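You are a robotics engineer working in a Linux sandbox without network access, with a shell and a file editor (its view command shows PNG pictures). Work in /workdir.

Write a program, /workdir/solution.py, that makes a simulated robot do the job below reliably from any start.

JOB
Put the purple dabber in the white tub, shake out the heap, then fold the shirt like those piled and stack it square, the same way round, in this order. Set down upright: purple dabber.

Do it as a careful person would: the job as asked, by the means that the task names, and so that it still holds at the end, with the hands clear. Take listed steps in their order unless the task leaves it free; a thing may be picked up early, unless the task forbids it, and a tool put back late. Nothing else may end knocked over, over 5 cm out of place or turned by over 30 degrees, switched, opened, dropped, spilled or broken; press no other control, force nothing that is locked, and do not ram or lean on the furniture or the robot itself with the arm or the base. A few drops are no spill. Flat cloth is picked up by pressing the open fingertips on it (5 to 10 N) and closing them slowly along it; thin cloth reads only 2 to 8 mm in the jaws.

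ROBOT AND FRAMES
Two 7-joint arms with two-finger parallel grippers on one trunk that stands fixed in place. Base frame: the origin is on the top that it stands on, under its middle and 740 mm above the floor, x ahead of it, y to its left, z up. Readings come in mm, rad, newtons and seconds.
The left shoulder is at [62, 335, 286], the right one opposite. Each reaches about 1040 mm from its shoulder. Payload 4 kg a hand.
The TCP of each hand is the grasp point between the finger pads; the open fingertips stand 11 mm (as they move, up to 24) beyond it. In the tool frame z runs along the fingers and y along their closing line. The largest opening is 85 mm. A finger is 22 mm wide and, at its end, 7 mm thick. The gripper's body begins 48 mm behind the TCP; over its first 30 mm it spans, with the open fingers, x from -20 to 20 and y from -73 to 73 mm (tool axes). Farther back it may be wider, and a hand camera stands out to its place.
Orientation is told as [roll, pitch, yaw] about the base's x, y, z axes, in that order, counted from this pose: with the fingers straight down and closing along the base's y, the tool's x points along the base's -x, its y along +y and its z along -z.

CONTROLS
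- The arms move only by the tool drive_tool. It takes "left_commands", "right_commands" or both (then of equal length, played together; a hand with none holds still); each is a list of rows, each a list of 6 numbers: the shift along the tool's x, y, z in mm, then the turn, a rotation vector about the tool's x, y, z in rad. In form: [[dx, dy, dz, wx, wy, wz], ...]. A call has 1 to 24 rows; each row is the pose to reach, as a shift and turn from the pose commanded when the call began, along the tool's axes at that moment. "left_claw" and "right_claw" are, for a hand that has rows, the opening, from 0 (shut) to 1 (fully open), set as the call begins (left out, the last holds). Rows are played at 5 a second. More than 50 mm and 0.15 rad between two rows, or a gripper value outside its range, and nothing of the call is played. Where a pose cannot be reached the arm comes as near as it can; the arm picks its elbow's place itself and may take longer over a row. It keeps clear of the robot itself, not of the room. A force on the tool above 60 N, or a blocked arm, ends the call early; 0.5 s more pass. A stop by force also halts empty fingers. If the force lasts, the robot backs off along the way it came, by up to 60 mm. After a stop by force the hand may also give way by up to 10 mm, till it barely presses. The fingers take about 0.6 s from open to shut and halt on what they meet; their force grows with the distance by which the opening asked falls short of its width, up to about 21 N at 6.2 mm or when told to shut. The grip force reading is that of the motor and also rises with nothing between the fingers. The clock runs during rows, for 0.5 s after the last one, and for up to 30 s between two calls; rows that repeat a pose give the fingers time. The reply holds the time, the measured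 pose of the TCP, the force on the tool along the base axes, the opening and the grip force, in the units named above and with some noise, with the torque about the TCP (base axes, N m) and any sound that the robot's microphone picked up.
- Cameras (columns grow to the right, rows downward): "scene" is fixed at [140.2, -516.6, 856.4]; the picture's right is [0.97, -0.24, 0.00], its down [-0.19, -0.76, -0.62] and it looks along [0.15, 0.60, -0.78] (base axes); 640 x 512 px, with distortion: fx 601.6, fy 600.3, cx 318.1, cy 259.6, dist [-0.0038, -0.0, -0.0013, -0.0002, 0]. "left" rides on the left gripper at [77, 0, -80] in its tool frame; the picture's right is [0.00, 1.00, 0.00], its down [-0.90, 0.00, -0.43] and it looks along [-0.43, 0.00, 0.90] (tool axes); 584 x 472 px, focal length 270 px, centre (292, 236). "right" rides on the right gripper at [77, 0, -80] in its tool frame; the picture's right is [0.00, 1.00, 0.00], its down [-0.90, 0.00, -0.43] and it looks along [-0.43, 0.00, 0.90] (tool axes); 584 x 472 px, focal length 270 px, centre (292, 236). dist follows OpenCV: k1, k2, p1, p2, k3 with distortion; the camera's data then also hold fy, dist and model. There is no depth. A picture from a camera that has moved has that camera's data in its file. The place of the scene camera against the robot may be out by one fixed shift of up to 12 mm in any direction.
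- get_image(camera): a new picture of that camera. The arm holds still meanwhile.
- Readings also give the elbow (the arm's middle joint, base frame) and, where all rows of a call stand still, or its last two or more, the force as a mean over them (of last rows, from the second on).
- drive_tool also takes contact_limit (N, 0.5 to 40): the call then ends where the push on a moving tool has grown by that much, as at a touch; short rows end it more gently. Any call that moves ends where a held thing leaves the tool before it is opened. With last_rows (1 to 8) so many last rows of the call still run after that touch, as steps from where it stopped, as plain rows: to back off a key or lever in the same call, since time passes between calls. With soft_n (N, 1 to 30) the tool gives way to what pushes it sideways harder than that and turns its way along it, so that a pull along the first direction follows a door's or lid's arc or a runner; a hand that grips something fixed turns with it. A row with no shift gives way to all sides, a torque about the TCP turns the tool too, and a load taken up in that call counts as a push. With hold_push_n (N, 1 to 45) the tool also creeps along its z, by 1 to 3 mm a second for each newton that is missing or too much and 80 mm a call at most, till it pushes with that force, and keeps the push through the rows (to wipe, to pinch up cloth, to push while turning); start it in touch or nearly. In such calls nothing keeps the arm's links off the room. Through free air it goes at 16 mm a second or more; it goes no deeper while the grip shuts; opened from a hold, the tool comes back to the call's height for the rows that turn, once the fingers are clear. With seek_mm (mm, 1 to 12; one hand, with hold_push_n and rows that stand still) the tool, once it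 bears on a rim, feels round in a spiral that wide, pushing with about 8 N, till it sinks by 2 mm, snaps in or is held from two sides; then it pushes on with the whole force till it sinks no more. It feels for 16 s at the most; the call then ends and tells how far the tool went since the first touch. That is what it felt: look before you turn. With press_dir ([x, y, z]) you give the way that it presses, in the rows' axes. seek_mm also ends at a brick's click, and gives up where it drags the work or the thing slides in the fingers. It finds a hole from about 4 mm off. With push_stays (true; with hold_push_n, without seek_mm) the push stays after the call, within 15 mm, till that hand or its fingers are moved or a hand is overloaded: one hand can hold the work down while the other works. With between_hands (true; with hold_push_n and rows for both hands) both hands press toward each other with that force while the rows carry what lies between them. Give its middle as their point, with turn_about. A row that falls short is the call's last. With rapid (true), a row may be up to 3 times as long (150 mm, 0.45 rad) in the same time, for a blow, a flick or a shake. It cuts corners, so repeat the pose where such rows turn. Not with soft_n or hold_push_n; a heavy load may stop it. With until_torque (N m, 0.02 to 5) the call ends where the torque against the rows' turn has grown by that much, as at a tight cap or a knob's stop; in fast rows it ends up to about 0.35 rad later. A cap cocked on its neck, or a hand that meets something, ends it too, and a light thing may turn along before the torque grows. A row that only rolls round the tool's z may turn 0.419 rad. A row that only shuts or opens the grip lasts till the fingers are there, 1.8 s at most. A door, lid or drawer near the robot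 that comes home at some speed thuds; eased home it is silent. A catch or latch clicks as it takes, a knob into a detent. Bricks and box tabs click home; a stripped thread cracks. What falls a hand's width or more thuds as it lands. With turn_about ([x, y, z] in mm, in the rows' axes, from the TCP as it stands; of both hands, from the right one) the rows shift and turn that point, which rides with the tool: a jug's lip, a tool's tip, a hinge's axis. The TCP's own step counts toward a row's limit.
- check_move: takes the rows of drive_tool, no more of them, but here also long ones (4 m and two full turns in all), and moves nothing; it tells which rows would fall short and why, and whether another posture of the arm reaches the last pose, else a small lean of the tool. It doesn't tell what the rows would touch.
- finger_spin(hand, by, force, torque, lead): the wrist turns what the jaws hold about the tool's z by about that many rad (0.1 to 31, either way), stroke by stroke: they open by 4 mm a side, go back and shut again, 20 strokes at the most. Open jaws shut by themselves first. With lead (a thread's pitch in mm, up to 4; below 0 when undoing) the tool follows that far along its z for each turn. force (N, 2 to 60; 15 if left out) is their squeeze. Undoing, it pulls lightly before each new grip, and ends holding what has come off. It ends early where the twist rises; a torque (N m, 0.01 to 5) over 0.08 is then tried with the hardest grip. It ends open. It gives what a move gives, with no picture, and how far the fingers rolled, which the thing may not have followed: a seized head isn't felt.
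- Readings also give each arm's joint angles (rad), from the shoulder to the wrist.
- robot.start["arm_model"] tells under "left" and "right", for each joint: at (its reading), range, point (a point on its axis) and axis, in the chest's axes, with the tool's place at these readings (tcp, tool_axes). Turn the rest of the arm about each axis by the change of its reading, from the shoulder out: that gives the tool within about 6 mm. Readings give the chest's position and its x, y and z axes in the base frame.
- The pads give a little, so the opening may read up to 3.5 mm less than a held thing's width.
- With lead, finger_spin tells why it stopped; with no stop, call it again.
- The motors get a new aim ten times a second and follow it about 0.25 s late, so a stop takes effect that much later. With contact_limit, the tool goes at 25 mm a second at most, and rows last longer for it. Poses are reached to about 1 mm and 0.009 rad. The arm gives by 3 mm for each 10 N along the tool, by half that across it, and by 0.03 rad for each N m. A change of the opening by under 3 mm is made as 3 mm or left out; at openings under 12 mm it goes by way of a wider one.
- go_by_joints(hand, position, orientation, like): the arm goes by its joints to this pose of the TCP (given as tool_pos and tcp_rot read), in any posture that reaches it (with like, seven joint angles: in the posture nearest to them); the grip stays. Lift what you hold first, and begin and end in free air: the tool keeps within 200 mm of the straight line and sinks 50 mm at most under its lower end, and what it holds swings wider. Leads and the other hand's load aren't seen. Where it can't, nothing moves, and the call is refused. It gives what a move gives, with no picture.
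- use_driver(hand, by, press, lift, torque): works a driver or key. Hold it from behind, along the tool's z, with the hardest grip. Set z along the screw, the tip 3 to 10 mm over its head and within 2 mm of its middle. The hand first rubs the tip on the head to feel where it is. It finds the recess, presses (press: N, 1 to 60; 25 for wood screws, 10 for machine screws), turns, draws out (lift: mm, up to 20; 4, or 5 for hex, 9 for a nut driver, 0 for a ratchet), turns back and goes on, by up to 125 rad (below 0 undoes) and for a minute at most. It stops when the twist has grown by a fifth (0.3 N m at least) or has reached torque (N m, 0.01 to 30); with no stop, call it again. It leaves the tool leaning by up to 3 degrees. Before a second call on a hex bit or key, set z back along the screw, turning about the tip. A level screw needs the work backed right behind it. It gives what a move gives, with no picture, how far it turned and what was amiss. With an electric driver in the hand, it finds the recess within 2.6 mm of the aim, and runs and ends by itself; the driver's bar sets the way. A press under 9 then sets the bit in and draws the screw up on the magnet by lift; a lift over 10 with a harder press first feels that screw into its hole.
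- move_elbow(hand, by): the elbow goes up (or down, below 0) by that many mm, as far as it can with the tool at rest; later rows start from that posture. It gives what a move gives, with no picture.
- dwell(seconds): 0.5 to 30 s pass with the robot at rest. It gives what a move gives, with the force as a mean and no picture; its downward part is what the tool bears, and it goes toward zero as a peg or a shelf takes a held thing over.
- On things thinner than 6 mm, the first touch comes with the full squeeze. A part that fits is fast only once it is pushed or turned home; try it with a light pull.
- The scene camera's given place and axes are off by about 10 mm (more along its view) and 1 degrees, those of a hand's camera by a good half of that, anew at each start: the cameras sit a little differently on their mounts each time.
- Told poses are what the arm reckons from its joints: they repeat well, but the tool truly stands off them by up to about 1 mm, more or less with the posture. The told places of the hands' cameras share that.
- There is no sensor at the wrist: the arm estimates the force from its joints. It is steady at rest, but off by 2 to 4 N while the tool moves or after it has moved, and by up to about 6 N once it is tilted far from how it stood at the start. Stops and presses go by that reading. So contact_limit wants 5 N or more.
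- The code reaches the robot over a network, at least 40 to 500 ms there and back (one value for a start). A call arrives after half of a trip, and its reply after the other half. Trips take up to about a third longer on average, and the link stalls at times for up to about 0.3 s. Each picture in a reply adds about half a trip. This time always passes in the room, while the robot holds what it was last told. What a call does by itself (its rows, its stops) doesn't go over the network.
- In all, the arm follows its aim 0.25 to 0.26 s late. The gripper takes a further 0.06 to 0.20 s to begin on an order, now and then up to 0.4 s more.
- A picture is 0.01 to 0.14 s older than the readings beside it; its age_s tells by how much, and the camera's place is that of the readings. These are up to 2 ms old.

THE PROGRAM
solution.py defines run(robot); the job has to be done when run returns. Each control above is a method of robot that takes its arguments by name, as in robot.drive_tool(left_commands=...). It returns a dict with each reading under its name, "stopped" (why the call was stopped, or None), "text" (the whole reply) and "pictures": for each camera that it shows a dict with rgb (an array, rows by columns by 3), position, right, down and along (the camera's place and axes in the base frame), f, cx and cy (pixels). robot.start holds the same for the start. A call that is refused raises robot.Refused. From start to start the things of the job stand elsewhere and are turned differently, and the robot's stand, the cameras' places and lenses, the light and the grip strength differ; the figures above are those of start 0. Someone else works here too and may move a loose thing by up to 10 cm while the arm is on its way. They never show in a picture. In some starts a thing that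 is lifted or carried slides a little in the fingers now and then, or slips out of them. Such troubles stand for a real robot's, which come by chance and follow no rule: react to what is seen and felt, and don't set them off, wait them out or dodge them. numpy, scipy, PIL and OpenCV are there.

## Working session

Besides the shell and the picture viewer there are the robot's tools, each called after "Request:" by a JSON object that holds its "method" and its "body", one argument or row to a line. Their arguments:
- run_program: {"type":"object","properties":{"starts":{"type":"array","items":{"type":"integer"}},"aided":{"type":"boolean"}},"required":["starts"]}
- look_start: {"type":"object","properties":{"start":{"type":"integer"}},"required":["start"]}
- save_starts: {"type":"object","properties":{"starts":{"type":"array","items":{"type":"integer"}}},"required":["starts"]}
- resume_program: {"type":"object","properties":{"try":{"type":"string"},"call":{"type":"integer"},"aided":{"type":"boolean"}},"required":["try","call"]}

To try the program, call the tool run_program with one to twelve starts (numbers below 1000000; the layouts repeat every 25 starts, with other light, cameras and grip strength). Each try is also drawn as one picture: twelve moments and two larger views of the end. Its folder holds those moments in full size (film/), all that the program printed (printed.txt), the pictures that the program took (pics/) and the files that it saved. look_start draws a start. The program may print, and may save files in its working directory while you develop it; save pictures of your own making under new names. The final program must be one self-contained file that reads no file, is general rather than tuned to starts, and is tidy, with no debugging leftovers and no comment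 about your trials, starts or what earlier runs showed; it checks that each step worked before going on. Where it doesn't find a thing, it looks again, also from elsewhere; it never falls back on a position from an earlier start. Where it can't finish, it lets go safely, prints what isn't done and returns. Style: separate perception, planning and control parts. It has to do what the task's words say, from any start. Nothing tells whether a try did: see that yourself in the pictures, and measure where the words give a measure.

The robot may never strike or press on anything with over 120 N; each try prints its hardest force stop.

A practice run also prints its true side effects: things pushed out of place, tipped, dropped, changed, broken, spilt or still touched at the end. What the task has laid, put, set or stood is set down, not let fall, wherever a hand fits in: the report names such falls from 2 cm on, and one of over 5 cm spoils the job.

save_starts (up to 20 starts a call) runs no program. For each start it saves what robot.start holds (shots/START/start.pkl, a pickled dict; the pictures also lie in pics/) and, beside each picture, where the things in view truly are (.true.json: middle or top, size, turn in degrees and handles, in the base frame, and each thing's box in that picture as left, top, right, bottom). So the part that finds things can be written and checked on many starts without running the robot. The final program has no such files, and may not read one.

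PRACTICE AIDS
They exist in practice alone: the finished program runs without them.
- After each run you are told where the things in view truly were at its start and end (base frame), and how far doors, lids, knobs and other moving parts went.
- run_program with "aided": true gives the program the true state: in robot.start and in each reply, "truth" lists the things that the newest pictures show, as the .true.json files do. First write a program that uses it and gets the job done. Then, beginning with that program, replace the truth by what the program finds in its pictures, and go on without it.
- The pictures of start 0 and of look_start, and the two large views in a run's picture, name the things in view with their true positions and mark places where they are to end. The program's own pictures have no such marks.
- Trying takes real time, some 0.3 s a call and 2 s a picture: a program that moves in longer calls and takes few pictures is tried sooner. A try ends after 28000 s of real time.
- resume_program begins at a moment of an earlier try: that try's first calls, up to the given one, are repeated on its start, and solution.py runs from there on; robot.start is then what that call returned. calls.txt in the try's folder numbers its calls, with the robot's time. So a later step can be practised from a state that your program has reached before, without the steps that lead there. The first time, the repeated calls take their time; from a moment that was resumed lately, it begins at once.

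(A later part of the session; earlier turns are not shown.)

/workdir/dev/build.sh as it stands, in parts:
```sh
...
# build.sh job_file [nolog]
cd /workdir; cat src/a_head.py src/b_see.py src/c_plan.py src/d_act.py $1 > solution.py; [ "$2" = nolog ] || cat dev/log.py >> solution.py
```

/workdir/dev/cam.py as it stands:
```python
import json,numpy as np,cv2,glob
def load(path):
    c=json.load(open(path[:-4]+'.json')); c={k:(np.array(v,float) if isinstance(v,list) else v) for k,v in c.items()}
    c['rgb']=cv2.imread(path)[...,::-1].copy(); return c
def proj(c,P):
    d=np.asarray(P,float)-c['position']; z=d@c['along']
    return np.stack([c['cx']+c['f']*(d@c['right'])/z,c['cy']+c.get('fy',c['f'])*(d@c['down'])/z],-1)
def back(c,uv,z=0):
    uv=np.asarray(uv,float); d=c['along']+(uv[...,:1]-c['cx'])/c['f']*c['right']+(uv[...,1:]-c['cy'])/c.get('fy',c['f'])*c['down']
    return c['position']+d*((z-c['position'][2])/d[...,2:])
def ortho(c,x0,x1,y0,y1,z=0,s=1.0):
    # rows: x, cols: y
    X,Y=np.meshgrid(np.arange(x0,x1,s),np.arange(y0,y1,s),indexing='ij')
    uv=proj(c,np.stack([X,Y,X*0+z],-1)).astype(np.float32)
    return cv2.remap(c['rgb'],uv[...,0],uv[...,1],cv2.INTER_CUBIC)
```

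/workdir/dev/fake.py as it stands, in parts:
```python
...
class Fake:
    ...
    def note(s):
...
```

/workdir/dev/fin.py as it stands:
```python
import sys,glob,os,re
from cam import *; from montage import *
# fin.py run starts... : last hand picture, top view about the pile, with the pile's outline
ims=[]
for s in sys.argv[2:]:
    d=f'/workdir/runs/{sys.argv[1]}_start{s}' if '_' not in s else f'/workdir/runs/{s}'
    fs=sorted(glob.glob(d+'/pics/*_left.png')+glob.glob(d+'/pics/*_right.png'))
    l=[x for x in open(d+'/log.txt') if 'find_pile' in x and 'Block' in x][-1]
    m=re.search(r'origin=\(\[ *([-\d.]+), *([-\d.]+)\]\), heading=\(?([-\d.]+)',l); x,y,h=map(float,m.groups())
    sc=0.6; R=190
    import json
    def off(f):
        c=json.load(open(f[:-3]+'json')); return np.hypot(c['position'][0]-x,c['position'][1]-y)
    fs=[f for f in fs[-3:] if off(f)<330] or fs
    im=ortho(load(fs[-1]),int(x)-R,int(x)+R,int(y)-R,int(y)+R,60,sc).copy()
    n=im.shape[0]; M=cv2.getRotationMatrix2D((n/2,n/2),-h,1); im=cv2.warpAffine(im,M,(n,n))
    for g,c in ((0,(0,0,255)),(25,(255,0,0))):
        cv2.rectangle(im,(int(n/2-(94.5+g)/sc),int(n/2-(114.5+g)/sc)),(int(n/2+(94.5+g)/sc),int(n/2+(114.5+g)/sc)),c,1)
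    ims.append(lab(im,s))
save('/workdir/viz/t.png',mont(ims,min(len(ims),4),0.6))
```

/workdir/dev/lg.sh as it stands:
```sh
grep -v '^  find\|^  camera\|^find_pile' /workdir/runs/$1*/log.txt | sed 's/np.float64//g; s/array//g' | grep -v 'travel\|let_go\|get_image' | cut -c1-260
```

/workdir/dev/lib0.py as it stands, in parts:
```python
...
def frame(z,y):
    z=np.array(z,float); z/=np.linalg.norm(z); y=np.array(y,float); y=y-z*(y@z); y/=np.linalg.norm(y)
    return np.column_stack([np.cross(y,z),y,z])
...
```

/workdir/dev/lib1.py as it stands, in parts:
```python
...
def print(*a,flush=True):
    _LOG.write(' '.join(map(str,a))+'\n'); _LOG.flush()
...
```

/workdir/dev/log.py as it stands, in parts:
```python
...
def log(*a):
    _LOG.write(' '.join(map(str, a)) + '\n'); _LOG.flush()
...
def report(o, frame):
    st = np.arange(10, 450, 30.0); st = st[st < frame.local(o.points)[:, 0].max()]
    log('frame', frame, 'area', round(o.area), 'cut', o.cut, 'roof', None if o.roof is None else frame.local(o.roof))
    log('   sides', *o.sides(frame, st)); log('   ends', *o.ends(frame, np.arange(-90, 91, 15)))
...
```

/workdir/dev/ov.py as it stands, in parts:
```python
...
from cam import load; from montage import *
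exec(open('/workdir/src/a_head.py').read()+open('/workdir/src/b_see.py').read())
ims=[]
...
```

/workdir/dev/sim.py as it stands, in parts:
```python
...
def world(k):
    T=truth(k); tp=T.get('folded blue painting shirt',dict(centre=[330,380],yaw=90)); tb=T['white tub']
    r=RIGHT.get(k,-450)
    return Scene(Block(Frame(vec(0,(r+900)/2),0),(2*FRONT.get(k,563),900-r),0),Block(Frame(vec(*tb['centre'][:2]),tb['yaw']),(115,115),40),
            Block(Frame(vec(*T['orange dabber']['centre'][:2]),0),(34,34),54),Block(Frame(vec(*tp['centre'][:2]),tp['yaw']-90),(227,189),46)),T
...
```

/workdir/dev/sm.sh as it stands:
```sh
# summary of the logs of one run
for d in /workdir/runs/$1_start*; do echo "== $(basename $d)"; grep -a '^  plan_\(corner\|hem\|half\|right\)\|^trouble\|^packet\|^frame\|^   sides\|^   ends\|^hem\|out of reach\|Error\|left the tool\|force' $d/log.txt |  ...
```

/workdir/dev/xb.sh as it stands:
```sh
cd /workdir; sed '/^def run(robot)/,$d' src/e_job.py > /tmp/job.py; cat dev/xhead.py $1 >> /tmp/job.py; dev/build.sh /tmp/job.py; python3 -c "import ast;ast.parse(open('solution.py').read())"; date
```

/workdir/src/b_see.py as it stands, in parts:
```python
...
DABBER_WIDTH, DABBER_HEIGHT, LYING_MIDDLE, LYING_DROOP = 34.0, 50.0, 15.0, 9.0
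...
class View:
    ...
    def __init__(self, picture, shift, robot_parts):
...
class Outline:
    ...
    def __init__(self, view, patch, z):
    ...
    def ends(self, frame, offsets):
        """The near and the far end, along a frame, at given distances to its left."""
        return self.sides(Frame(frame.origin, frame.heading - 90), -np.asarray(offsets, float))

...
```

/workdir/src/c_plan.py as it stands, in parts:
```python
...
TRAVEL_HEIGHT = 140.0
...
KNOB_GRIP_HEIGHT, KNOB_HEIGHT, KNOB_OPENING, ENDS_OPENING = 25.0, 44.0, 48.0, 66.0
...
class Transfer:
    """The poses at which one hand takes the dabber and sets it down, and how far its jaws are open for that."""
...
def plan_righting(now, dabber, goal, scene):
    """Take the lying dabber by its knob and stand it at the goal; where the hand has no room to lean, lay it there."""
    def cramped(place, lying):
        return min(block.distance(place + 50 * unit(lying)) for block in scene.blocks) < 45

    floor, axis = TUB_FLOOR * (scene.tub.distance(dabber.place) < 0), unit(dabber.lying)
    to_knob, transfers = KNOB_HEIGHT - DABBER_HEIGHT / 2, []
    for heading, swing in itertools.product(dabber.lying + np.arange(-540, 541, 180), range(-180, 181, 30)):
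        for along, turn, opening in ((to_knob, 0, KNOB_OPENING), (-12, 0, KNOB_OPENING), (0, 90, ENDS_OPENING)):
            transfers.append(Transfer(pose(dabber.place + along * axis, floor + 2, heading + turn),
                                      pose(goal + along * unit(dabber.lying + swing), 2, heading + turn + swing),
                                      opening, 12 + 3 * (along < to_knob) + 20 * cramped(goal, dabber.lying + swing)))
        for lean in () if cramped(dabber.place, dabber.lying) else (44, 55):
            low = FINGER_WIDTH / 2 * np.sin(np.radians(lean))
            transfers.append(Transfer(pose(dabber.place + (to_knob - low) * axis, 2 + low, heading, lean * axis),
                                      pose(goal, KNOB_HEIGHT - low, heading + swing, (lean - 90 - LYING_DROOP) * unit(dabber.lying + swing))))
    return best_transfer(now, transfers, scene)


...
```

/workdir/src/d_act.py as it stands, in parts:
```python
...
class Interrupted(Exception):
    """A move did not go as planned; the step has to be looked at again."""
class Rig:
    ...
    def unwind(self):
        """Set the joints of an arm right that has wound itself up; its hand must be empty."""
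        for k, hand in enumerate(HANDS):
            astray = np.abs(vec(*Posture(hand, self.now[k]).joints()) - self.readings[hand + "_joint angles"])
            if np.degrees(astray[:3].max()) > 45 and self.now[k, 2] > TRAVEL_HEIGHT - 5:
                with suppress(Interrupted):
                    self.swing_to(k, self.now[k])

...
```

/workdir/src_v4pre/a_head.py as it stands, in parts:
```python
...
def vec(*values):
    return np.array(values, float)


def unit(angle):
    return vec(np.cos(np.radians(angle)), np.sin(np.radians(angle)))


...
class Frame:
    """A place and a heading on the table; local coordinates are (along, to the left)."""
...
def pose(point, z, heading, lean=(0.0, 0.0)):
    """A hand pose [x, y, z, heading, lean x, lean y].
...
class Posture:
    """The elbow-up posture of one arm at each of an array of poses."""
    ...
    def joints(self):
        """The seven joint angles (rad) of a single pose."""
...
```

```bash
cd /workdir/dev; bash sm.sh 036 | cut -c1-220; python3 fin.py 036 162 163 164 165 166 167 168 169 170 171 173 174
```

```text
== 036_start162
hem (14.0, None) roof None area 28505
 plan_corner_hang 2.8s -> 3.5 1, turns=([-184, -233])) ([ 170, -150]), (15.0)) 
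hem ((6), (([ 261, -125]), (16)), (301))) roof None area 82507
 plan_hem_hang 4.1s -> 4.5 -1, turns=([-225, -135])) ([100, -30]), 0) 
frame ([ 87, -29]), (-4)) area 136219 cut False roof [294 -16]
 sides [-118 -151 -157 -158 -159 -160 -158 -160 -161 -193 -193 -187 -181 -144 -66] [150 158 158 158 158 160 158 159 179 190 205 202 180 98 52]
 ends [ 5 3 2 1 -0 -1 -2 -1 -1 2 -0 -1 -1] [420 424 435 431 422 420 420 421 424 430 417 411 404]
 plan_half_fold 23.8s -> 7.5 -1, turns=([-180, -180])) ([ 290, -120]), 75) 
frame ([ 290, -138]), (75)) area 76261 cut False roof [83 -8]
 sides [-159 -156 -198 -205 -199 -193 -148 -55] [166 175 206 219 213 189 157 56]
 ends [ 0 -0 -0 0 -0 -1 -1 -1 -1 -1 -1 1 0] [205 209 215 225 220 216 215 216 218 220 215 206 203]
frame ([420, 344]), 193) area 44404 cut False roof [ 91 -14]
 sides [-97 -98 -99 -98 -97 -96 -96 -66] [95 94 97 91 95 93 88 57]
 ends [ -6 -7 -7 -10 -11 -8 -13 -20 -27 -29 -31 -34 -21] [205 214 227 224 220 218 218 219 222 228 217 212 204]
packet_error 7
trouble the shirt does not lie neatly on the pile
hem (14.0, None) roof [328 336] area 45205
 plan_corner_hang 3.5s -> 4.7 1, turns=([ -36, -119])) ([ 170, -150]), (15.0)) 
hem (14.0, None) roof [ 387 -100] area 43884
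 plan_corner_hang 5.4s -> 3.1 1, turns=([-167, -81])) ([ 170, -150]), (15.0)) 
hem (14.0, None) roof None area 58356
 plan_corner_hang 3.6s -> 2.7 1, turns=([-124, -78])) ([ 170, -150]), (15.0)) 
hem ((11), (([196, -91]), (0)), (329))) roof [ 321 -192] area 97875
 plan_hem_hang 4.8s -> 6.6 -1, turns=([ -45, -135])) ([100, -30]), 0) 
frame ([121, -38]), (-1)) area 126265 cut False roof [114 -84]
 sides [-176 -187 -205 -206 -200 -206 -216 -200 -190 -172 -158 -134 -117] [191 195 198 202 205 205 208 214 218 155 -38 -41 -76]
 ends [ -6 2 7 12 5 3 0 -2 -5 -9 -13 -16 -20] [380 368 357 345 295 295 292 292 290 287 287 286 286]
hem ((13), (([254, 156]), (-82)), (289))) roof [ 232 -126] area 126264
 plan_hem_hang 4.2s -> 4.5 -1, turns=([-45, 45])) ([100, -30]), 0) 
frame ([ 96, -60]), (1)) area 134279 cut False roof [291 -18]
 sides [-134 -151 -155 -156 -155 -153 -153 -158 -181 -197 -197 -192 -165 -115 41] [154 161 156 153 153 159 154 157 157 183 199 193 174 117 52]
 ends [-2 0 0 1 1 0 -0 -0 -1 0 -0 1 0] [412 418 424 426 421 417 417 419 423 432 422 418 412]
 plan_half_fold 18.4s -> 8.4 -1, turns=([-180, 0])) ([ 290, -120]), 75) 
#231 raise_elbows<follow<carry<fold_in_half t=555.3 (3002s cpu 88) L(157 -94 38) w3.1 F(-1 0 0) e59 R(417 -166 39) w3.1 F(1 1 0) e126 ['right hand out of reach, approached as far as the arm can: row 1
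#236 raise_elbows<follow<travel<look t=579.9 (3032s cpu 88) L(204 103 213) w84.8 F(-1 0 1) e16 R(408 -116 193) w84.8 F(0 -1 1) e221 ['right hand out of reach, approached as far as the arm can: row 1']
#239 raise_elbows<follow<travel<look t=583.7 (3036s cpu 88) L(248 302 264) w84.8 F(-2 1 -0) e66 R(400 -64 223) w84.8 F(0 -1 1) e404 ['right hand out of reach, approached as far as the arm can: row 1']
frame ([ 283, -138]), (74)) area 76347 cut False roof [ 89 -17]
 sides [-159 -160 -200 -202 -197 -180 -142 -67] [167 161 187 209 211 207 149 73]
 ends [ 3 0 0 0 1 -1 -1 -1 -1 -1 -0 0 0] [209 215 225 225 221 219 220 222 226 233 224 218 213]
frame ([417, 342]), 194) area 39899 cut False roof [ 89 -20]
 sides [-100 -102 -102 -102 -99 -97 -94 -60] [73 77 82 85 82 84 81 60]
 ends [ 4 -0 -0 -5 -8 -7 -4 -9 -14 -10 -3 11 81] [210 214 219 222 220 218 219 222 224 227 218 214 175]
packet_error -7
== 036_start163
hem (14.0, None) roof None area 27909
 plan_corner_hang 0.7s -> 8.4 1, turns=([-181, -53])) ([200, 250]), (-60.0)) 
hem ((5), (([240, 182]), (-59)), (296))) roof None area 88404
 plan_hem_hang 5.6s -> 52.1 -1, turns=([-45, 45])) ([100, 260]), -30) 
frame ([ 91, 268]), (-34)) area 134330 cut False roof [293 -14]
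 sides [-104 -153 -155 -154 -154 -154 -156 -157 -158 -184 -218 -218 -189 -137 -61] [140 154 154 153 155 155 156 155 175 186 190 192 173 99 45]
 ends [ 9 6 4 2 1 1 0 -1 -0 -1 -1 0 1] [419 423 430 428 423 420 422 421 425 429 418 410 403]
 plan_half_fold 22.6s -> 16.7 -1, turns=([-180, 0])) ([290, 20]), 90) 
frame ([291, -5]), (89)) area 74780 cut False roof [89 -7]
 sides [-158 -156 -184 -207 -207 -189 -140 -62] [166 162 201 212 209 191 135 59]
 ends [ 2 1 -0 -1 -1 -1 -0 -0 -1 0 0 1 1] [207 214 219 231 224 220 219 219 221 225 219 209 202]
frame ([447, 438]), 169) area 41730 cut False roof [ 92 -10]
 sides [-73 -84 -90 -94 -97 -98 -91 -69] [ 96 101 104 104 103 100 99 68]
 ends [54 12 -6 -6 -5 0 1 2 4 6 5 5 9] [196 217 223 231 222 219 218 220 222 228 221 216 212]
packet_error -7
== 036_start164
hem (14.0, None) roof None area 27345
 plan_corner_hang 1.8s -> 22.0 1, turns=([-181, -224])) ([ 270, -120]), (90.0)) 
hem ((5), (([267, -29]), (90)), (285))) roof None area 71921
 plan_hem_hang 3.1s -> 18.6 1, turns=([ 45, -45])) ([ 250, -170]), 90) 
frame ([ 258, -180]), (90)) area 135483 cut False roof [292 -16]
 sides [-146 -158 -158 -159 -159 -159 -160 -160 -196 -207 -196 -191 -177 -129 -64] [143 158 158 159 159 159 160 160 159 176 187 183 173 92 39]
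 ends [-1 -1 -0 -0 -0 -1 0 1 3 4 4 3 5] [416 420 432 425 420 417 417 421 424 426 414 408 399]
 plan_half_fold 18.8s -> 11.3 1, turns=([0, 0])) ([400, -10]), 165) 
frame ([424, -8]), (164)) area 74783 cut False roof [92 -7]
 sides [-155 -156 -194 -202 -195 -186 -134 -65] [169 166 193 202 210 189 137 60]
 ends [ 0 -0 -0 -1 -1 -0 0 0 0 -0 -0 -1 1] [208 214 222 227 221 218 217 219 221 229 219 211 205]
frame ([396, 435]), 175) area 41296 cut False roof [99 -6]
 sides [ -90 -99 -100 -98 -95 -94 -93 -89] [86 91 94 95 94 92 90 78]
 ends [ 0 1 0 0 0 1 4 2 -2 -1 -1 -0 15] [219 224 225 230 221 219 219 220 223 231 224 219 209]
packet_error -10
== 036_start165
hem (14.0, None) roof None area 27648
 plan_corner_hang 2.4s -> 5.5 1, turns=([-183, -48])) ([220, 180]), (-60.0)) 
hem ((5), (([259, 111]), (-58)), (300))) roof None area 83105
 plan_hem_hang 4.5s -> 13.2 -1, turns=([-45, 45])) ([110, 80]), 0) 
frame ([105, 68]), (-0)) area 133723 cut False roof [292 -18]
 sides [-139 -160 -157 -157 -157 -159 -160 -158 -163 -174 -184 -185 -176 -125] [139 158 159 159 157 157 159 158 160 184 196 190 175 97]
 ends [-1 -2 -2 -2 -1 0 -0 1 3 2 3 4 4] [417 423 430 424 417 415 416 417 424 427 414 408 402]
 plan_half_fold 22.4s -> 9.2 -1, turns=([0, 0])) ([290, 130]), -75) 
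frame ([290, 153]), (-75)) area 74184 cut False roof [ 85 -19]
 sides [-165 -183 -194 -198 -203 -186 -135 -67] [164 159 194 206 203 179 151 46]
 ends [-0 -0 -1 -1 0 -0 -1 -1 0 -0 -1 -1 0] [207 213 224 216 211 210 210 212 218 221 207 209 207]
frame ([417, 413]), 184) area 39058 cut False roof [ 92 -15]
 sides [-69 -75 -80 -84 -85 -86 -85 -82] [ 96 100 101 104 103 103 102 67]
 ends [96 29 7 8 7 7 8 7 6 5 5 5 4] [213 224 229 233 222 218 217 216 219 227 225 215 214]
packet_error -6
== 036_start166
hem (14.0, None) roof None area 27481
 plan_corner_hang 2.7s -> 2.9 1, turns=([-182, -47])) ([170, 100]), (-15.0)) 
hem ((5), (([230, 102]), (-17)), (289))) roof None area 81989
 plan_hem_hang 4.3s -> 5.2 -1, turns=([-225, -135])) ([100, 50]), 0) 
frame ([90, 42]), (1)) area 133583 cut False roof [291 -20]
 sides [-145 -159 -160 -158 -159 -157 -157 -160 -161 -169 -177 -187 -185 -117] [142 158 160 158 158 159 158 157 157 173 205 199 179 105]
 ends [-2 -1 -1 -0 0 1 0 1 -0 -0 -0 1 1] [413 421 424 419 414 414 416 418 424 427 415 411 401]
 plan_half_fold 18.1s -> 8.5 -1, turns=([-180, 0])) ([290, 100]), -75) 
#76 raise_elbows<follow<carry<fold_in_half t=185.2 (1095s cpu 34) L(420 147 38) w3.5 F(-0 1 -2) e125 R(154 75 39) w3.5 F(-1 -2 1) e68 ['left hand out of reach, approached as far as the arm can: row 1'
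#82 raise_elbows<follow<travel<look t=210.3 (1141s cpu 34) L(393 352 224) w85.1 F(-3 1 1) e217 R(301 57 200) w85.1 F(-1 -1 1) e41 ['left hand out of reach, approached as far as the arm can: row 1']
#84 raise_elbows<follow<travel<look t=213.1 (1144s cpu 34) L(375 489 265) w85.1 F(-1 0 2) e343 R(399 47 224) w85.1 F(-1 0 1) e43 ['left hand out of reach, approached as far as the arm can: row 1']
frame ([268, 117]), (-75)) area 75245 cut False roof [ 96 -13]
 sides [-161 -156 -166 -177 -188 -191 -144 -82] [169 164 189 213 206 191 156 73]
 ends [-1 -1 -1 -1 0 0 0 0 0 0 0 0 0] [215 222 232 233 228 225 224 225 229 236 226 218 208]
frame ([494, 434]), 179) area 43602 cut False roof [105 -3]
 sides [-74 -91 -96 -96 -95 -95 -82 -70] [ 90 104 104 104 104 104 101 98]
 ends [31 12 11 6 0 -2 -2 1 1 4 6 8 11] [184 210 230 242 240 235 232 233 235 238 243 232 225]
packet_error -8
== 036_start167
hem (14.0, None) roof None area 27475
 plan_corner_hang 2.5s -> 3.8 1, turns=([-184, -46])) ([170, 50]), (-15.0)) 
hem ((4), (([235, 47]), (-19)), (293))) roof None area 88693
 plan_hem_hang 5.0s -> 4.5 -1, turns=([-225, -135])) ([100, 30]), 0) 
frame ([89, 30]), (-1)) area 134745 cut False roof [295 -16]
 sides [-130 -157 -159 -158 -159 -158 -157 -158 -160 -173 -176 -186 -184 -142 -69] [150 158 159 158 159 159 158 157 156 175 192 189 175 109 47]
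 ends [ 5 5 3 2 1 0 0 -1 -1 -2 -1 1 1] [419 427 436 429 423 420 422 423 429 431 420 414 406]
 plan_half_fold 23.1s -> 6.9 -1, turns=([-180, 0])) ([290, 100]), -75) 
#72 raise_elbows<follow<carry<fold_in_half t=187.6 (1238s cpu 41) L(420 148 37) w3.0 F(-1 -1 0) e120 R(155 74 38) w3.0 F(0 -1 -1) e54 ['left hand out of reach, approached as far as the arm can: row 1'
#77 raise_elbows<follow<travel<look t=212.2 (1274s cpu 41) L(344 347 222) w84.7 F(0 -1 0) e235 R(302 53 200) w85.1 F(0 0 -1) e47 ['left hand out of reach, approached as far as the arm can: row 1']
#79 raise_elbows<follow<travel<look t=215.1 (1277s cpu 41) L(294 481 262) w84.7 F(0 -1 1) e343 R(400 38 224) w85.1 F(-1 0 -1) e49 ['left hand out of reach, approached as far as the arm can: row 1']
frame ([284, 116]), (-74)) area 75024 cut False roof [87 -8]
 sides [-159 -158 -182 -190 -199 -192 -139 -59] [167 162 196 221 213 184 156 58]
 ends [ 0 0 -1 -2 -2 -2 -2 -2 -2 -2 0 0 0] [206 212 219 227 221 218 216 217 220 225 218 208 204]
frame ([418, 444]), 191) area 43116 cut False roof [94 -4]
 sides [-73 -96 -98 -98 -97 -95 -87 -71] [106 107 103 104 105 107 106 81]
 ends [32 11 3 -2 -1 5 6 6 5 5 4 4 6] [175 217 221 232 231 226 222 222 224 227 233 222 213]
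packet_error -7
== 036_start168
hem (14.0, None) roof None area 27880
 plan_corner_hang 2.6s -> 5.3 1, turns=([-182, -56])) ([160, 90]), (-30.0)) 
hem ((5), (([226, 50]), (-30)), (294))) roof None area 83244
 plan_hem_hang 4.9s -> 6.1 -1, turns=([-225, -135])) ([100, 30]), 0) 
frame ([91, 23]), (-0)) area 134229 cut False roof [294 -20]
 sides [-137 -157 -155 -158 -160 -158 -158 -157 -160 -175 -180 -193 -176 -135 -71] [151 156 158 158 158 159 158 157 157 177 195 189 177 105 35]
 ends [ 1 1 1 1 1 -0 0 0 -1 -1 -0 0 0] [419 425 431 424 419 418 421 420 430 421 414 409 403]
 plan_half_fold 19.3s -> 8.0 -1, turns=([-180, -180])) ([ 320, -120]), 90) 
frame ([ 330, -134]), (90)) area 72445 cut False roof [ 90 -11]
 sides [-155 -155 -173 -182 -191 -172 -130 -67] [164 162 187 208 208 190 154 59]
 ends [ 2 -0 -1 -1 -0 -1 -1 -1 -1 -1 1 1 1] [210 215 222 229 221 216 217 217 219 224 220 210 203]
frame ([436, 378]), 152) area 44082 cut False roof [92 -6]
 sides [-108 -106 -106 -104 -101 -97 -92 -63] [102 102 102 102 104 103 104 72]
 ends [-2 -2 -2 -1 -1 2 3 4 3 4 3 3 4] [201 215 219 228 220 217 216 218 221 226 228 217 213]
packet_error -2
== 036_start169
hem (14.0, None) roof None area 27554
 plan_corner_hang 2.2s -> 4.3 1, turns=([-182, -49])) ([170, 60]), (-15.0)) 
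hem ((5), (([242, 61]), (-18)), (303))) roof None area 88378
 plan_hem_hang 4.1s -> 5.0 -1, turns=([-225, -135])) ([100, 30]), 0) 
frame ([89, 26]), (-1)) area 137680 cut False roof [296 -19]
 sides [-123 -159 -160 -158 -161 -162 -163 -162 -163 -180 -188 -194 -187 -140 -73] [150 159 160 161 161 160 163 161 162 183 199 195 185 116 44]
 ends [-0 -1 -2 -2 -1 -0 -0 3 5 5 3 2 1] [420 428 438 428 424 421 422 425 430 428 420 414 406]
 plan_half_fold 23.1s -> 9.5 -1, turns=([-180, 0])) ([290, 100]), -75) 
#72 raise_elbows<follow<carry<fold_in_half t=192.5 (1194s cpu 38) L(424 148 38) w3.2 F(-1 2 0) e123 R(150 74 39) w3.6 F(-0 -3 0) e79 ['left hand out of reach, approached as far as the arm can: row 1']
#78 raise_elbows<follow<travel<look t=217.8 (1244s cpu 38) L(366 348 223) w84.8 F(-1 1 2) e207 R(300 51 200) w85.2 F(-2 -1 -1) e40 ['left hand out of reach, approached as far as the arm can: row 1']
#80 raise_elbows<follow<travel<look t=220.8 (1247s cpu 38) L(328 480 263) w84.8 F(-2 1 1) e311 R(400 36 224) w85.2 F(-2 -2 -1) e40 ['left hand out of reach, approached as far as the arm can: row 1']
frame ([293, 119]), (-75)) area 75347 cut False roof [ 83 -26]
 sides [-168 -183 -199 -210 -212 -199 -145 -74] [157 158 184 198 197 181 147 40]
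 ends [ 0 0 -0 -0 -0 -1 1 1 0 0 0 0 -0] [209 219 223 215 213 211 213 215 220 215 208 208 207]
frame ([437, 420]), 180) area 41647 cut False roof [ 87 -22]
 sides [-88 -93 -94 -94 -95 -92 -88 -75] [108 98 99 100 102 101 100 52]
 ends [12 -4 -9 -9 -3 -1 1 2 2 1 1 0 3] [192 220 231 223 219 216 215 215 218 225 214 211 199]
packet_error -5
== 036_start170
hem (14.0, None) roof None area 28064
 plan_corner_hang 3.4s -> 6.1 1, turns=([ -4, -43])) ([210, 200]), (-60.0)) 
hem ((5), (([264, 126]), (-60)), (298))) roof None area 78607
 plan_hem_hang 4.1s -> 29.4 -1, turns=([-45, 45])) ([90, 40]), 10) 
frame ([77, 33]), (6)) area 132688 cut False roof [293 -19]
 sides [-114 -153 -158 -153 -158 -159 -160 -158 -161 -180 -177 -184 -175 -129 -68] [142 155 156 156 158 158 159 159 157 176 199 191 175 99 43]
 ends [ 4 1 1 -0 0 1 -0 -1 -1 0 1 2 4] [417 422 432 427 423 420 420 421 422 429 416 408 401]
 plan_half_fold 19.8s -> 9.8 -1, turns=([-180, 0])) ([320, -60]), 90) 
#78 raise_elbows<follow<carry<fold_in_half t=200.2 (1296s cpu 37) L(185 -72 39) w3.0 F(-1 1 -1) e44 R(457 -71 37) w2.3 F(-2 1 -1) e79 ['right hand out of reach, approached as far as the arm can: row 1
frame ([330, -77]), (91)) area 72873 cut False roof [84 -6]
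 sides [-154 -171 -189 -196 -198 -175 -134 -52] [172 167 194 213 207 191 134 54]
 ends [ 2 1 -1 -0 0 0 -1 -1 -0 -0 0 -1 -1] [202 207 213 222 216 212 210 210 213 218 214 204 197]
frame ([422, 407]), 171) area 42046 cut False roof [91 -7]
 sides [ -52 -115 -108 -103 -103 -104 -103 -62] [ 89 97 101 100 103 100 100 65]
 ends [19 14 13 12 12 11 11 10 9 8 8 4 10] [205 214 219 228 220 217 216 217 221 228 223 214 211]
packet_error -5
== 036_start171
hem (14.0, None) roof None area 27934
 plan_corner_hang 1.1s -> 11.9 1, turns=([ -5, -46])) ([250, 240]), (-75.0)) 
hem ((4), (([272, 158]), (-75)), (296))) roof None area 78870
 plan_hem_hang 1.7s -> 30.3 1, turns=([-135, -225])) ([500, 150]), -160) 
frame ([501, 153]), (-159)) area 134903 cut False roof [293 -15]
 sides [-143 -158 -159 -158 -158 -159 -158 -159 -164 -177 -182 -190 -185 -130 -67] [150 157 158 161 158 159 159 159 159 183 186 184 174 101 45]
 ends [ 1 1 1 -0 0 -1 -1 -1 0 0 0 0 1] [417 424 433 427 420 418 418 421 430 430 414 409 403]
 plan_half_fold 17.3s -> 10.1 1, turns=([-180, 0])) ([380, -30]), 135) 
frame ([392, -46]), (134)) area 73751 cut False roof [ 82 -17]
 sides [-165 -164 -193 -197 -205 -197 -135 -64] [162 167 185 196 192 179 151 43]
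 ends [ 1 1 1 0 0 0 -1 -1 -1 -1 -1 -1 1] [206 212 224 221 216 214 216 217 220 218 205 205 205]
frame ([425, 405]), 181) area 42311 cut False roof [88 -8]
 sides [ -97 -101 -101 -100 -99 -96 -90 -60] [ 96 102 104 104 104 102 102 72]
 ends [-1 5 6 5 7 8 7 8 8 8 7 6 6] [193 209 221 227 223 220 220 222 226 229 222 217 207]
packet_error -8
== 036_start173
hem (14.0, None) roof None area 27344
 plan_corner_hang 2.6s -> 4.0 1, turns=([-183, -55])) ([170, 90]), (-30.0)) 
hem ((4), (([245, 54]), (-32)), (297))) roof None area 80480
 plan_hem_hang 6.6s -> 4.6 -1, turns=([-225, -135])) ([100, 20]), -10) 
frame ([91, 23]), (-11)) area 136412 cut False roof [295 -15]
 sides [-141 -156 -156 -162 -161 -160 -159 -159 -161 -183 -195 -196 -190 -139 -65] [147 157 160 161 160 158 159 163 167 185 199 194 173 100 -42]
 ends [ 2 2 2 0 -0 -0 -0 -0 0 -0 -1 0 2] [416 422 434 431 421 418 419 418 421 426 416 409 402]
 plan_half_fold 24.9s -> 7.1 -1, turns=([-180, 0])) ([290, 100]), -75) 
#75 raise_elbows<follow<carry<fold_in_half t=197.7 (1267s cpu 44) L(421 148 37) w3.6 F(0 -2 2) e124 R(154 75 37) w3.3 F(1 1 3) e73 ['left hand out of reach, approached as far as the arm can: row 1']
#81 raise_elbows<follow<travel<look t=221.9 (1313s cpu 44) L(393 322 214) w85.1 F(-0 -1 1) e221 R(278 62 193) w85.1 F(-1 1 1) e36 ['left hand out of reach, approached as far as the arm can: row 1']
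#82 follow<travel<look t=223.1 (1314s cpu 44) L(386 369 227) w85.1 F(-1 -0 1) e279 R(313 58 202) w85.1 F(-1 -1 -0) e35 ['left hand out of reach, approached as far as the arm can: row 3 (row 3: the arm
frame ([294, 119]), (-75)) area 73554 cut False roof [ 90 -20]
 sides [-169 -168 -190 -199 -201 -194 -136 -65] [158 181 193 204 191 169 141 46]
 ends [-0 -1 -1 0 0 -0 -0 1 1 0 1 1 -0] [210 215 225 219 212 211 209 210 212 219 209 203 202]
frame ([490, 461]), 193) area 41282 cut False roof [ 95 -20]
 sides [-91 -92 -91 -95 -96 -97 -97 -84] [103 101 98 98 99 98 97 53]
 ends [-0 -0 -0 1 2 3 4 4 3 3 3 4 3] [214 225 236 229 220 216 214 213 214 220 213 205 199]
packet_error -0
== 036_start174
hem (14.0, None) roof None area 28141
 plan_corner_hang 2.5s -> 1.7 1, turns=([-180, -50])) ([170, 120]), (-15.0)) 
hem ((6), (([255, 117]), (-21)), (291))) roof None area 82909
 plan_hem_hang 5.3s -> 5.1 -1, turns=([-225, -135])) ([100, 60]), 0) 
frame ([96, 63]), (-2)) area 131153 cut False roof [286 -14]
 sides [-115 -152 -158 -158 -158 -159 -158 -154 -151 -159 -178 -186 -181 -119] [153 159 158 159 155 159 158 159 175 183 187 191 175 91]
 ends [ 0 0 -1 -1 -1 -1 -2 -2 1 5 3 5 4] [412 419 429 421 415 415 414 415 419 426 411 406 398]
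 plan_half_fold 23.5s -> 7.8 -1, turns=([-180, 0])) ([290, 100]), -75) 
#75 raise_elbows<follow<carry<fold_in_half t=193.9 (1304s cpu 39) L(420 147 38) w3.2 F(1 0 0) e121 R(155 78 39) w3.2 F(-3 -0 -1) e77 ['left hand out of reach, approached as far as the arm can: row 1']
#81 raise_elbows<follow<travel<look t=219.0 (1349s cpu 39) L(373 338 213) w85.1 F(1 0 0) e191 R(278 64 195) w85.1 F(-0 0 -1) e36 ['left hand out of reach, approached as far as the arm can: row 1']
#83 raise_elbows<follow<travel<look t=222.4 (1353s cpu 39) L(327 528 264) w85.1 F(1 0 2) e357 R(401 50 226) w85.1 F(-1 1 0) e38 ['left hand out of reach, approached as far as the arm can: row 1']
frame ([286, 123]), (-76)) area 73678 cut False roof [90 -8]
 sides [-154 -154 -179 -186 -194 -199 -142 -60] [165 161 189 205 208 196 145 59]
 ends [-0 -0 -1 0 -0 -0 -1 -1 0 1 1 0 0] [208 214 223 228 221 218 217 217 219 227 219 210 203]
frame ([450, 491]), 193) area 43694 cut False roof [91 -9]
 sides [ -86 -97 -103 -106 -106 -105 -98 -78] [100 100 99 99 99 102 97 67]
 ends [16 0 -1 -4 -4 -3 -0 0 1 1 2 2 4] [212 220 225 232 223 220 219 219 222 230 223 216 210]
packet_error -7
```

View /workdir/viz/t.png

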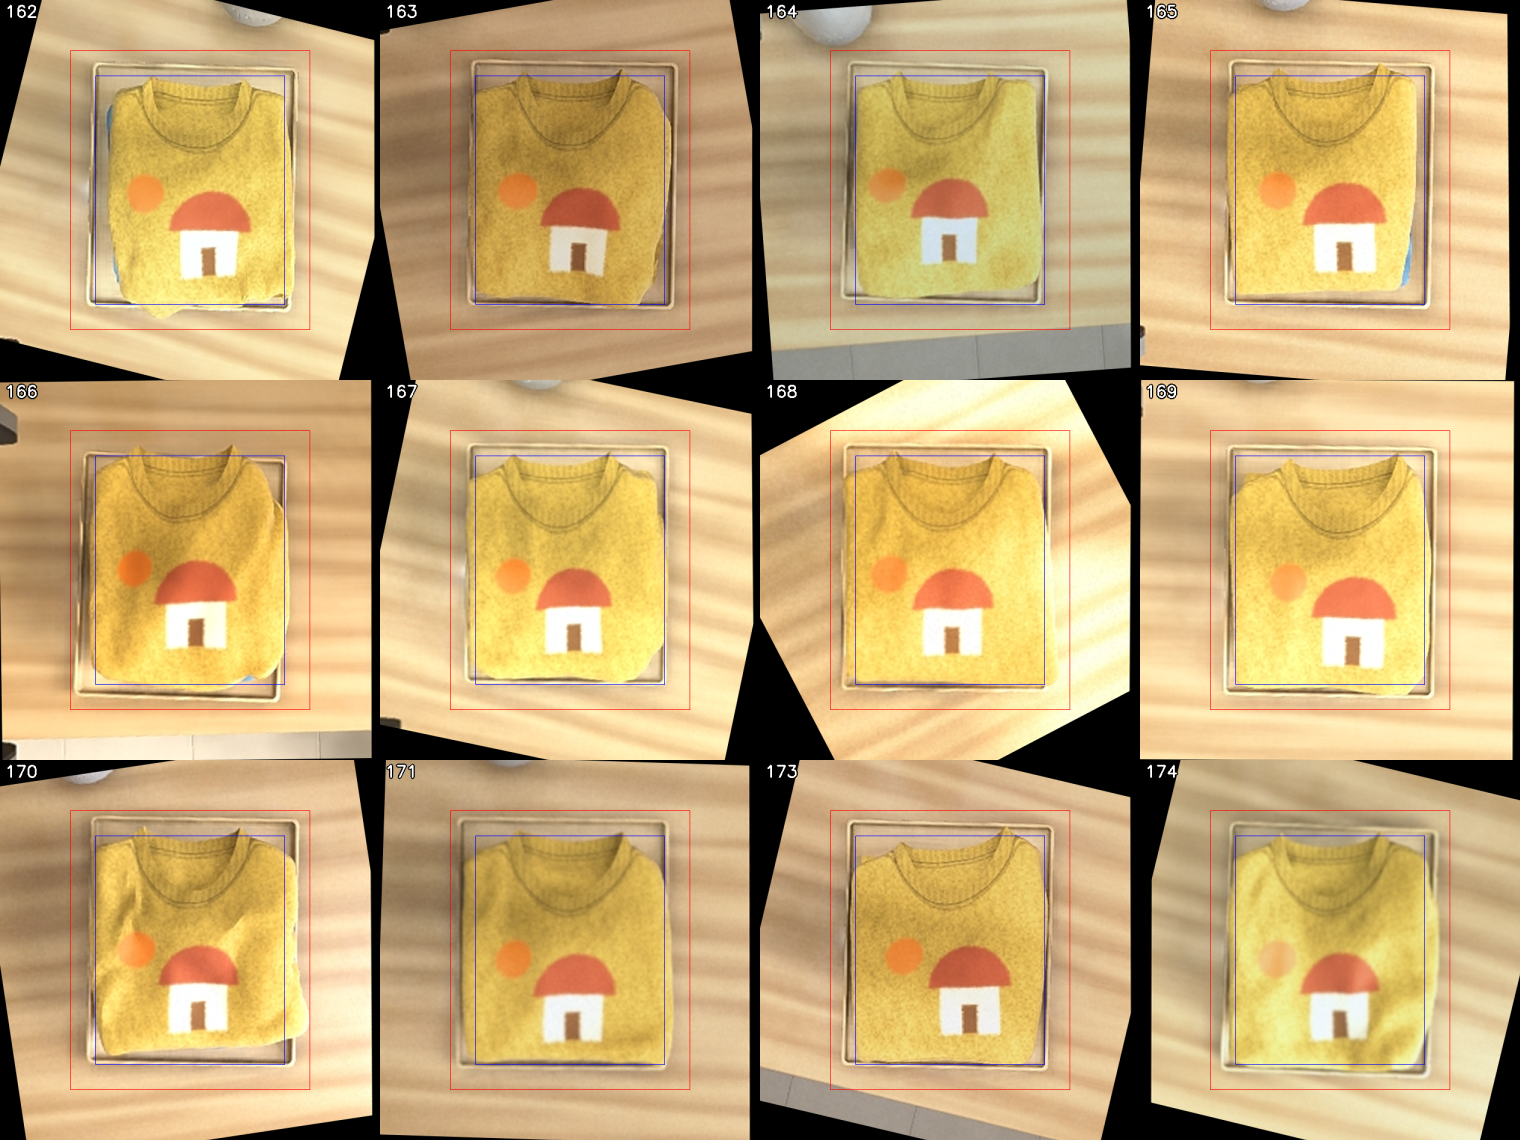

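```bash
cd /workdir/dev; bash lg.sh 036_start166 | sed -n '/^#66 /,/^#92 /p' | cut -c1-420; python3 - <<'E'
import json,numpy as np
L=[json.loads(l) for l in open('/workdir/runs/036_start166/raw.txt')]
L=[l for l in L if l[0]=='left']
for i,l in enumerate(L):
    if 55<i<85: print(i,np.round(l[1]),np.round(np.degrees(l[2])),'elbow',np.round(l[3]),np.round(np.degrees(l[4])))
E
```

```text
56 [302. 149. 318.] [ 0.  5. 90.] elbow [ 54. 352. 706.] [ 60.  -3.  26. 108.  -3.  72.  57.]
57 [293. 184. 112.] [ 0.  0. 91.] elbow [136. 236. 689.] [ 54.  16.  27. 134. -14.  32.  73.]
58 [294. 183.  25.] [-0.  0. 91.] elbow [235. 194. 643.] [ 39.  32.  10. 139. -29.  11.  86.]
59 [294. 183.  26.] [-0.  0. 92.] elbow [233. 193. 644.] [ 40.  31.  11. 138. -28.  12.  86.]
60 [473. 190. 234.] [ 0.  0. 91.] elbow [190. 231. 674.] [ 39.  22.  30.  95. -12.  66.  82.]
61 [494.  -8. 314.] [-0. -0. 34.] elbow [230. 167. 634.] [ 45.  34.  15.  59.  -8.  88. 114.]
62 [459.   1. 149.] [-10.  -0.  15.] elbow [234. 190. 642.] [ 40.  32.   7.  95. -14.  46. 139.]
63 [459.   2. 149.] [-10.  -0.  15.] elbow [234. 190. 642.] [ 40.  32.   7.  95. -14.  46. 139.]
64 [420. 148.  38.] [-25.   0.  16.] elbow [332. 408. 598.] [-15.  43. -34. 128.  -7.   4. 161.]
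65 [420. 147.  38.] [-25.   0.  16.] elbow [331. 406. 598.] [-14.  43. -34. 128.  -7.   4. 161.]
66 [420. 147.  38.] [-25.   0.  16.] elbow [331. 406. 598.] [-14.  43. -34. 128.  -7.   4. 161.]
67 [419. 148.  38.] [-25.   0.  16.] elbow [331. 407. 598.] [-14.  43. -34. 128.  -7.   4. 161.]
68 [419. 148. 162.] [-25.   0.  17.] elbow [216. 416. 667.] [-26.  26. -48. 122.  -5.  27. 151.]
69 [419. 148. 162.] [-25.   1.  17.] elbow [188. 308. 686.] [  12.   18.    3.  123.  -42.   36. -172.]
70 [392. 353. 225.] [-10.  12.  60.] elbow [239. 177. 635.] [  43.   33.   92.  116.  -45.   83. -175.]
71 [393. 352. 224.] [-10.  12.  60.] elbow [239. 177. 635.] [  43.   33.   92.  116.  -45.   83. -175.]
72 [375. 489. 264.] [-0. 10. 90.] elbow [394. 235. 524.] [  18.   55.  111.  103.  -50.  110. -175.]
73 [375. 489. 265.] [-0. 10. 90.] elbow [394. 235. 524.] [  18.   55.  111.  103.  -50.  110. -175.]
74 [377. 489. 264.] [ 0. 11. 89.] elbow [139. 387. 695.] [-33.  13.   2. 101.  -9.  73. 129.]
75 [335. 240. 266.] [-0. 10. 98.] elbow [ 45. 333. 706.] [-10.  -2. -16. 117. -12.  62.  81.]
76 [303.  52. 269.] [ -0.  10. 105.] elbow [106. 326. 704.] [ 13.   7. -35. 109.  -1.  56.  29.]
77 [333.  89. 217.] [  12.    0. -165.] elbow [123. 316. 702.] [ 17.   9. -20. 117.  -5.  46. -48.]
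78 [363. 127. 114.] [  1. -12. -75.] elbow [200. 279. 680.] [  22.   21.   -6.  126.  -15.   26. -119.]
79 [363. 127. 114.] [  1. -12. -75.] elbow [199. 279. 680.] [  22.   21.   -6.  126.  -15.   26. -119.]
80 [364. 127.  27.] [  1. -12. -75.] elbow [290. 259. 631.] [  19.   35.  -11.  130.  -19.    7. -113.]
81 [366. 127.  28.] [  1. -12. -75.] elbow [289. 260. 632.] [  18.   35.  -11.  130.  -19.    8. -112.]
82 [172.  78. 242.] [ -6. -11. -80.] elbow [ 31. 361. 705.] [  39.   -6.  -14.  126.  -15.   53. -144.]
83 [301. 216. 384.] [   1.  -10. -109.] elbow [ 11. 364. 702.] [ 29.  -8.  13. 101.  -8.  86. -87.]
84 [466. 416. 385.] [   5.    1. -176.] elbow [172. 321. 691.] [  8.  15.  33.  77. -13.  92.  20.]
```

View /workdir/runs/036_start166/film.png

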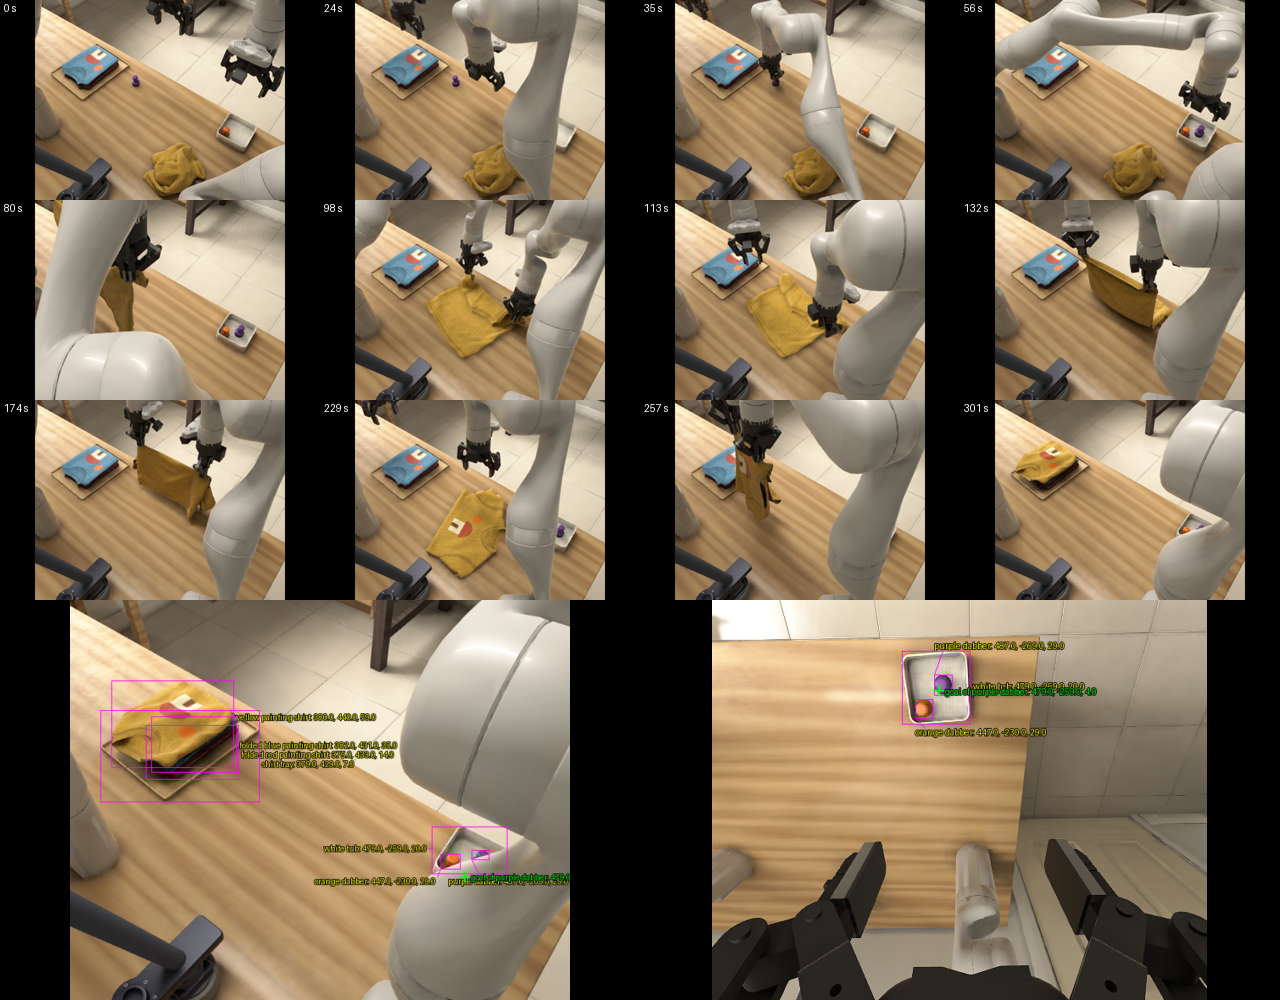

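```bash
cd /workdir; cp -r src src_v5_036; python3 - <<'E'
import re
def sub(path, a, b, n=1):
    s=open(path).read(); assert s.count(a)>=1, (path,a); 
    if n==1: assert s.count(a)==1,(path,a,s.count(a))
    open(path,'w').write(s.replace(a,b))
for p in ('src/b_see.py','src/e_job.py'):
    s=open(p).read()
    s=re.sub(r'\n *(log|report)\(.*\)(?=\n)','',s)
    open(p,'w').write(s)
sub('src/d_act.py','''            astray = np.abs(vec(*Posture(hand, self.now[k]).joints()) - self.readings[hand + "_joint angles"])
            if np.degrees(astray[:3].max()) > 45 and self.now[k, 2] > TRAVEL_HEIGHT - 5:''',
'''            astray = np.degrees(np.abs(vec(*Posture(hand, self.now[k]).joints()) - self.readings[hand + "_joint angles"]))
            if (astray[:3].max() > 45 or astray[6] > 240) and self.now[k, 2] > TRAVEL_HEIGHT - 5:''')
sub('src/c_plan.py','''        for along, turn, opening in ((to_knob, 0, KNOB_OPENING), (-12, 0, KNOB_OPENING), (0, 90, ENDS_OPENING)):
            transfers.append(Transfer(pose(dabber.place + along * axis, floor + 2, heading + turn),
                                      pose(goal + along * unit(dabber.lying + swing), 2, heading + turn + swing),
                                      opening, 12 + 3 * (along < to_knob) + 20 * cramped(goal, dabber.lying + swing)))
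''','''        for along, aside, turn, opening in grips:
            cost = 12 + 3 * (along < to_knob) + (aside / 5) ** 2 + 20 * cramped(goal, dabber.lying + swing)
            transfers.append(Transfer(pose(Frame(dabber.place, dabber.lying).world((along, aside)), floor + 2, heading + turn),
                                      pose(goal + along * unit(dabber.lying + swing), 2, heading + turn + swing), opening, cost))
''')
sub('src/c_plan.py','''    to_knob, transfers = KNOB_HEIGHT - DABBER_HEIGHT / 2, []
''','''    to_knob, transfers = KNOB_HEIGHT - DABBER_HEIGHT / 2, []
    # From above it is taken by its knob, off centre next to a wall, or by its foot, or by both ends.
    grips = [(to_knob, aside, 0, KNOB_OPENING) for aside in range(-15, 16, 5)] + [(-12, 0, 0, KNOB_OPENING), (0, 0, 90, ENDS_OPENING)]
''')
s=open('dev/log.py').read()
s+='''
def _after(name, note):
    f = globals()[name]
    def g(*a, **k):
        r = f(*a, **k); note(r, *a); return r
    globals()[name] = g
_after('find_hem', lambda r, o, *a: log('hem', r, 'roof', o.roof, 'area', o.area))
_after('find_loose_hem', lambda r, o, *a: log('hem loose', r))
_after('along_the_sides', lambda r, o, *a: report(o, r))
_after('across_the_fold', lambda r, o, *a: report(o, r))
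_after('packet_error', lambda r, o, pile: (report(o, Frame(pile.frame.world((pile.size[0] / 2, 0)), pile.frame.heading + 180)), log('packet_error', r)))
def _init(self, *a): Exception.__init__(self, *a); log('trouble', *a)
Interrupted.__init__ = _init
'''
open('dev/log.py','w').write(s)
E
diff -r src src_v5_036; cat dev/x6.py dev/xb.sh
```

```text
diff -r src/b_see.py src_v5_036/b_see.py
312a313
>     log('hem', best, 'roof', outline.roof, 'area', outline.area)
329a331
>     log('hem loose', best)
diff -r src/c_plan.py src_v5_036/c_plan.py
215,216d214
<     # From above it is taken by its knob, off centre next to a wall, or by its foot, or by both ends.
<     grips = [(to_knob, aside, 0, KNOB_OPENING) for aside in range(-15, 16, 5)] + [(-12, 0, 0, KNOB_OPENING), (0, 0, 90, ENDS_OPENING)]
218,221c216,219
<         for along, aside, turn, opening in grips:
<             cost = 12 + 3 * (along < to_knob) + (aside / 5) ** 2 + 20 * cramped(goal, dabber.lying + swing)
<             transfers.append(Transfer(pose(Frame(dabber.place, dabber.lying).world((along, aside)), floor + 2, heading + turn),
<                                       pose(goal + along * unit(dabber.lying + swing), 2, heading + turn + swing), opening, cost))
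---
>         for along, turn, opening in ((to_knob, 0, KNOB_OPENING), (-12, 0, KNOB_OPENING), (0, 90, ENDS_OPENING)):
>             transfers.append(Transfer(pose(dabber.place + along * axis, floor + 2, heading + turn),
>                                       pose(goal + along * unit(dabber.lying + swing), 2, heading + turn + swing),
>                                       opening, 12 + 3 * (along < to_knob) + 20 * cramped(goal, dabber.lying + swing)))
diff -r src/d_act.py src_v5_036/d_act.py
73,74c73,74
<             astray = np.degrees(np.abs(vec(*Posture(hand, self.now[k]).joints()) - self.readings[hand + "_joint angles"]))
<             if (astray[:3].max() > 45 or astray[6] > 240) and self.now[k, 2] > TRAVEL_HEIGHT - 5:
---
>             astray = np.abs(vec(*Posture(hand, self.now[k]).joints()) - self.readings[hand + "_joint angles"])
>             if np.degrees(astray[:3].max()) > 45 and self.now[k, 2] > TRAVEL_HEIGHT - 5:
diff -r src/e_job.py src_v5_036/e_job.py
85a86
>                 log('trouble', trouble)
209a211
>             report(self.shirt, lay)
225a228
>         report(self.shirt, half)
239a243,244
>         report(self.shirt, fold.place)
>         log('packet_error', packet_error(self.shirt, pile))
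256a262
>                 log('trouble', trouble)


def run(robot):
    job = Job(robot); rig, scene = job.rig, job.scene
    job.survey()
    kind = int(abs(robot.start['left_tool_pos'][0]) * 10) % 4
    plain, armed = rig.drive, [True]

    def drive(stations, opening=None, step=45.0, **options):
        if not (armed[0] and step == 30):
            return plain(stations, opening, step, **options)
        armed[0] = False
        k = int(np.argmin(rig.openings)); st = np.array(stations); o = rig.openings.copy(); wide = o.copy(); wide[k] = 50
        d = scene.tub.distance(st[:, k])
        if kind == 0:
            s = rig.now.copy(); s[k, 2] += 35; s[k, 4:] = 45 * unit(bearing(SHOULDER[HANDS[k]][:2] - s[k, :2])); plain([s])
        else:
            at = {1: 8, 2: -10, 3: 3}[kind]; n = int(np.argmax(d < at)); f = (d[n - 1] - at) / (d[n - 1] - d[n])
            plain([*st[:n], st[n - 1] + f * (st[n] - st[n - 1])], step=30)
        log('FORCED', kind); plain([rig.now] * 3, wide); plain([rig.now], o)
        raise Interrupted('forced: left the tool')

    rig.drive = drive
    try: job.put_dabber_in_tub()
    except Unfinished as e: log('trouble final', e)
    rig.go_home()
cd /workdir; sed '/^def run(robot)/,$d' src/e_job.py > /tmp/job.py; cat dev/xhead.py $1 >> /tmp/job.py; dev/build.sh /tmp/job.py; python3 -c "import ast;ast.parse(open('solution.py').read())"; date
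```

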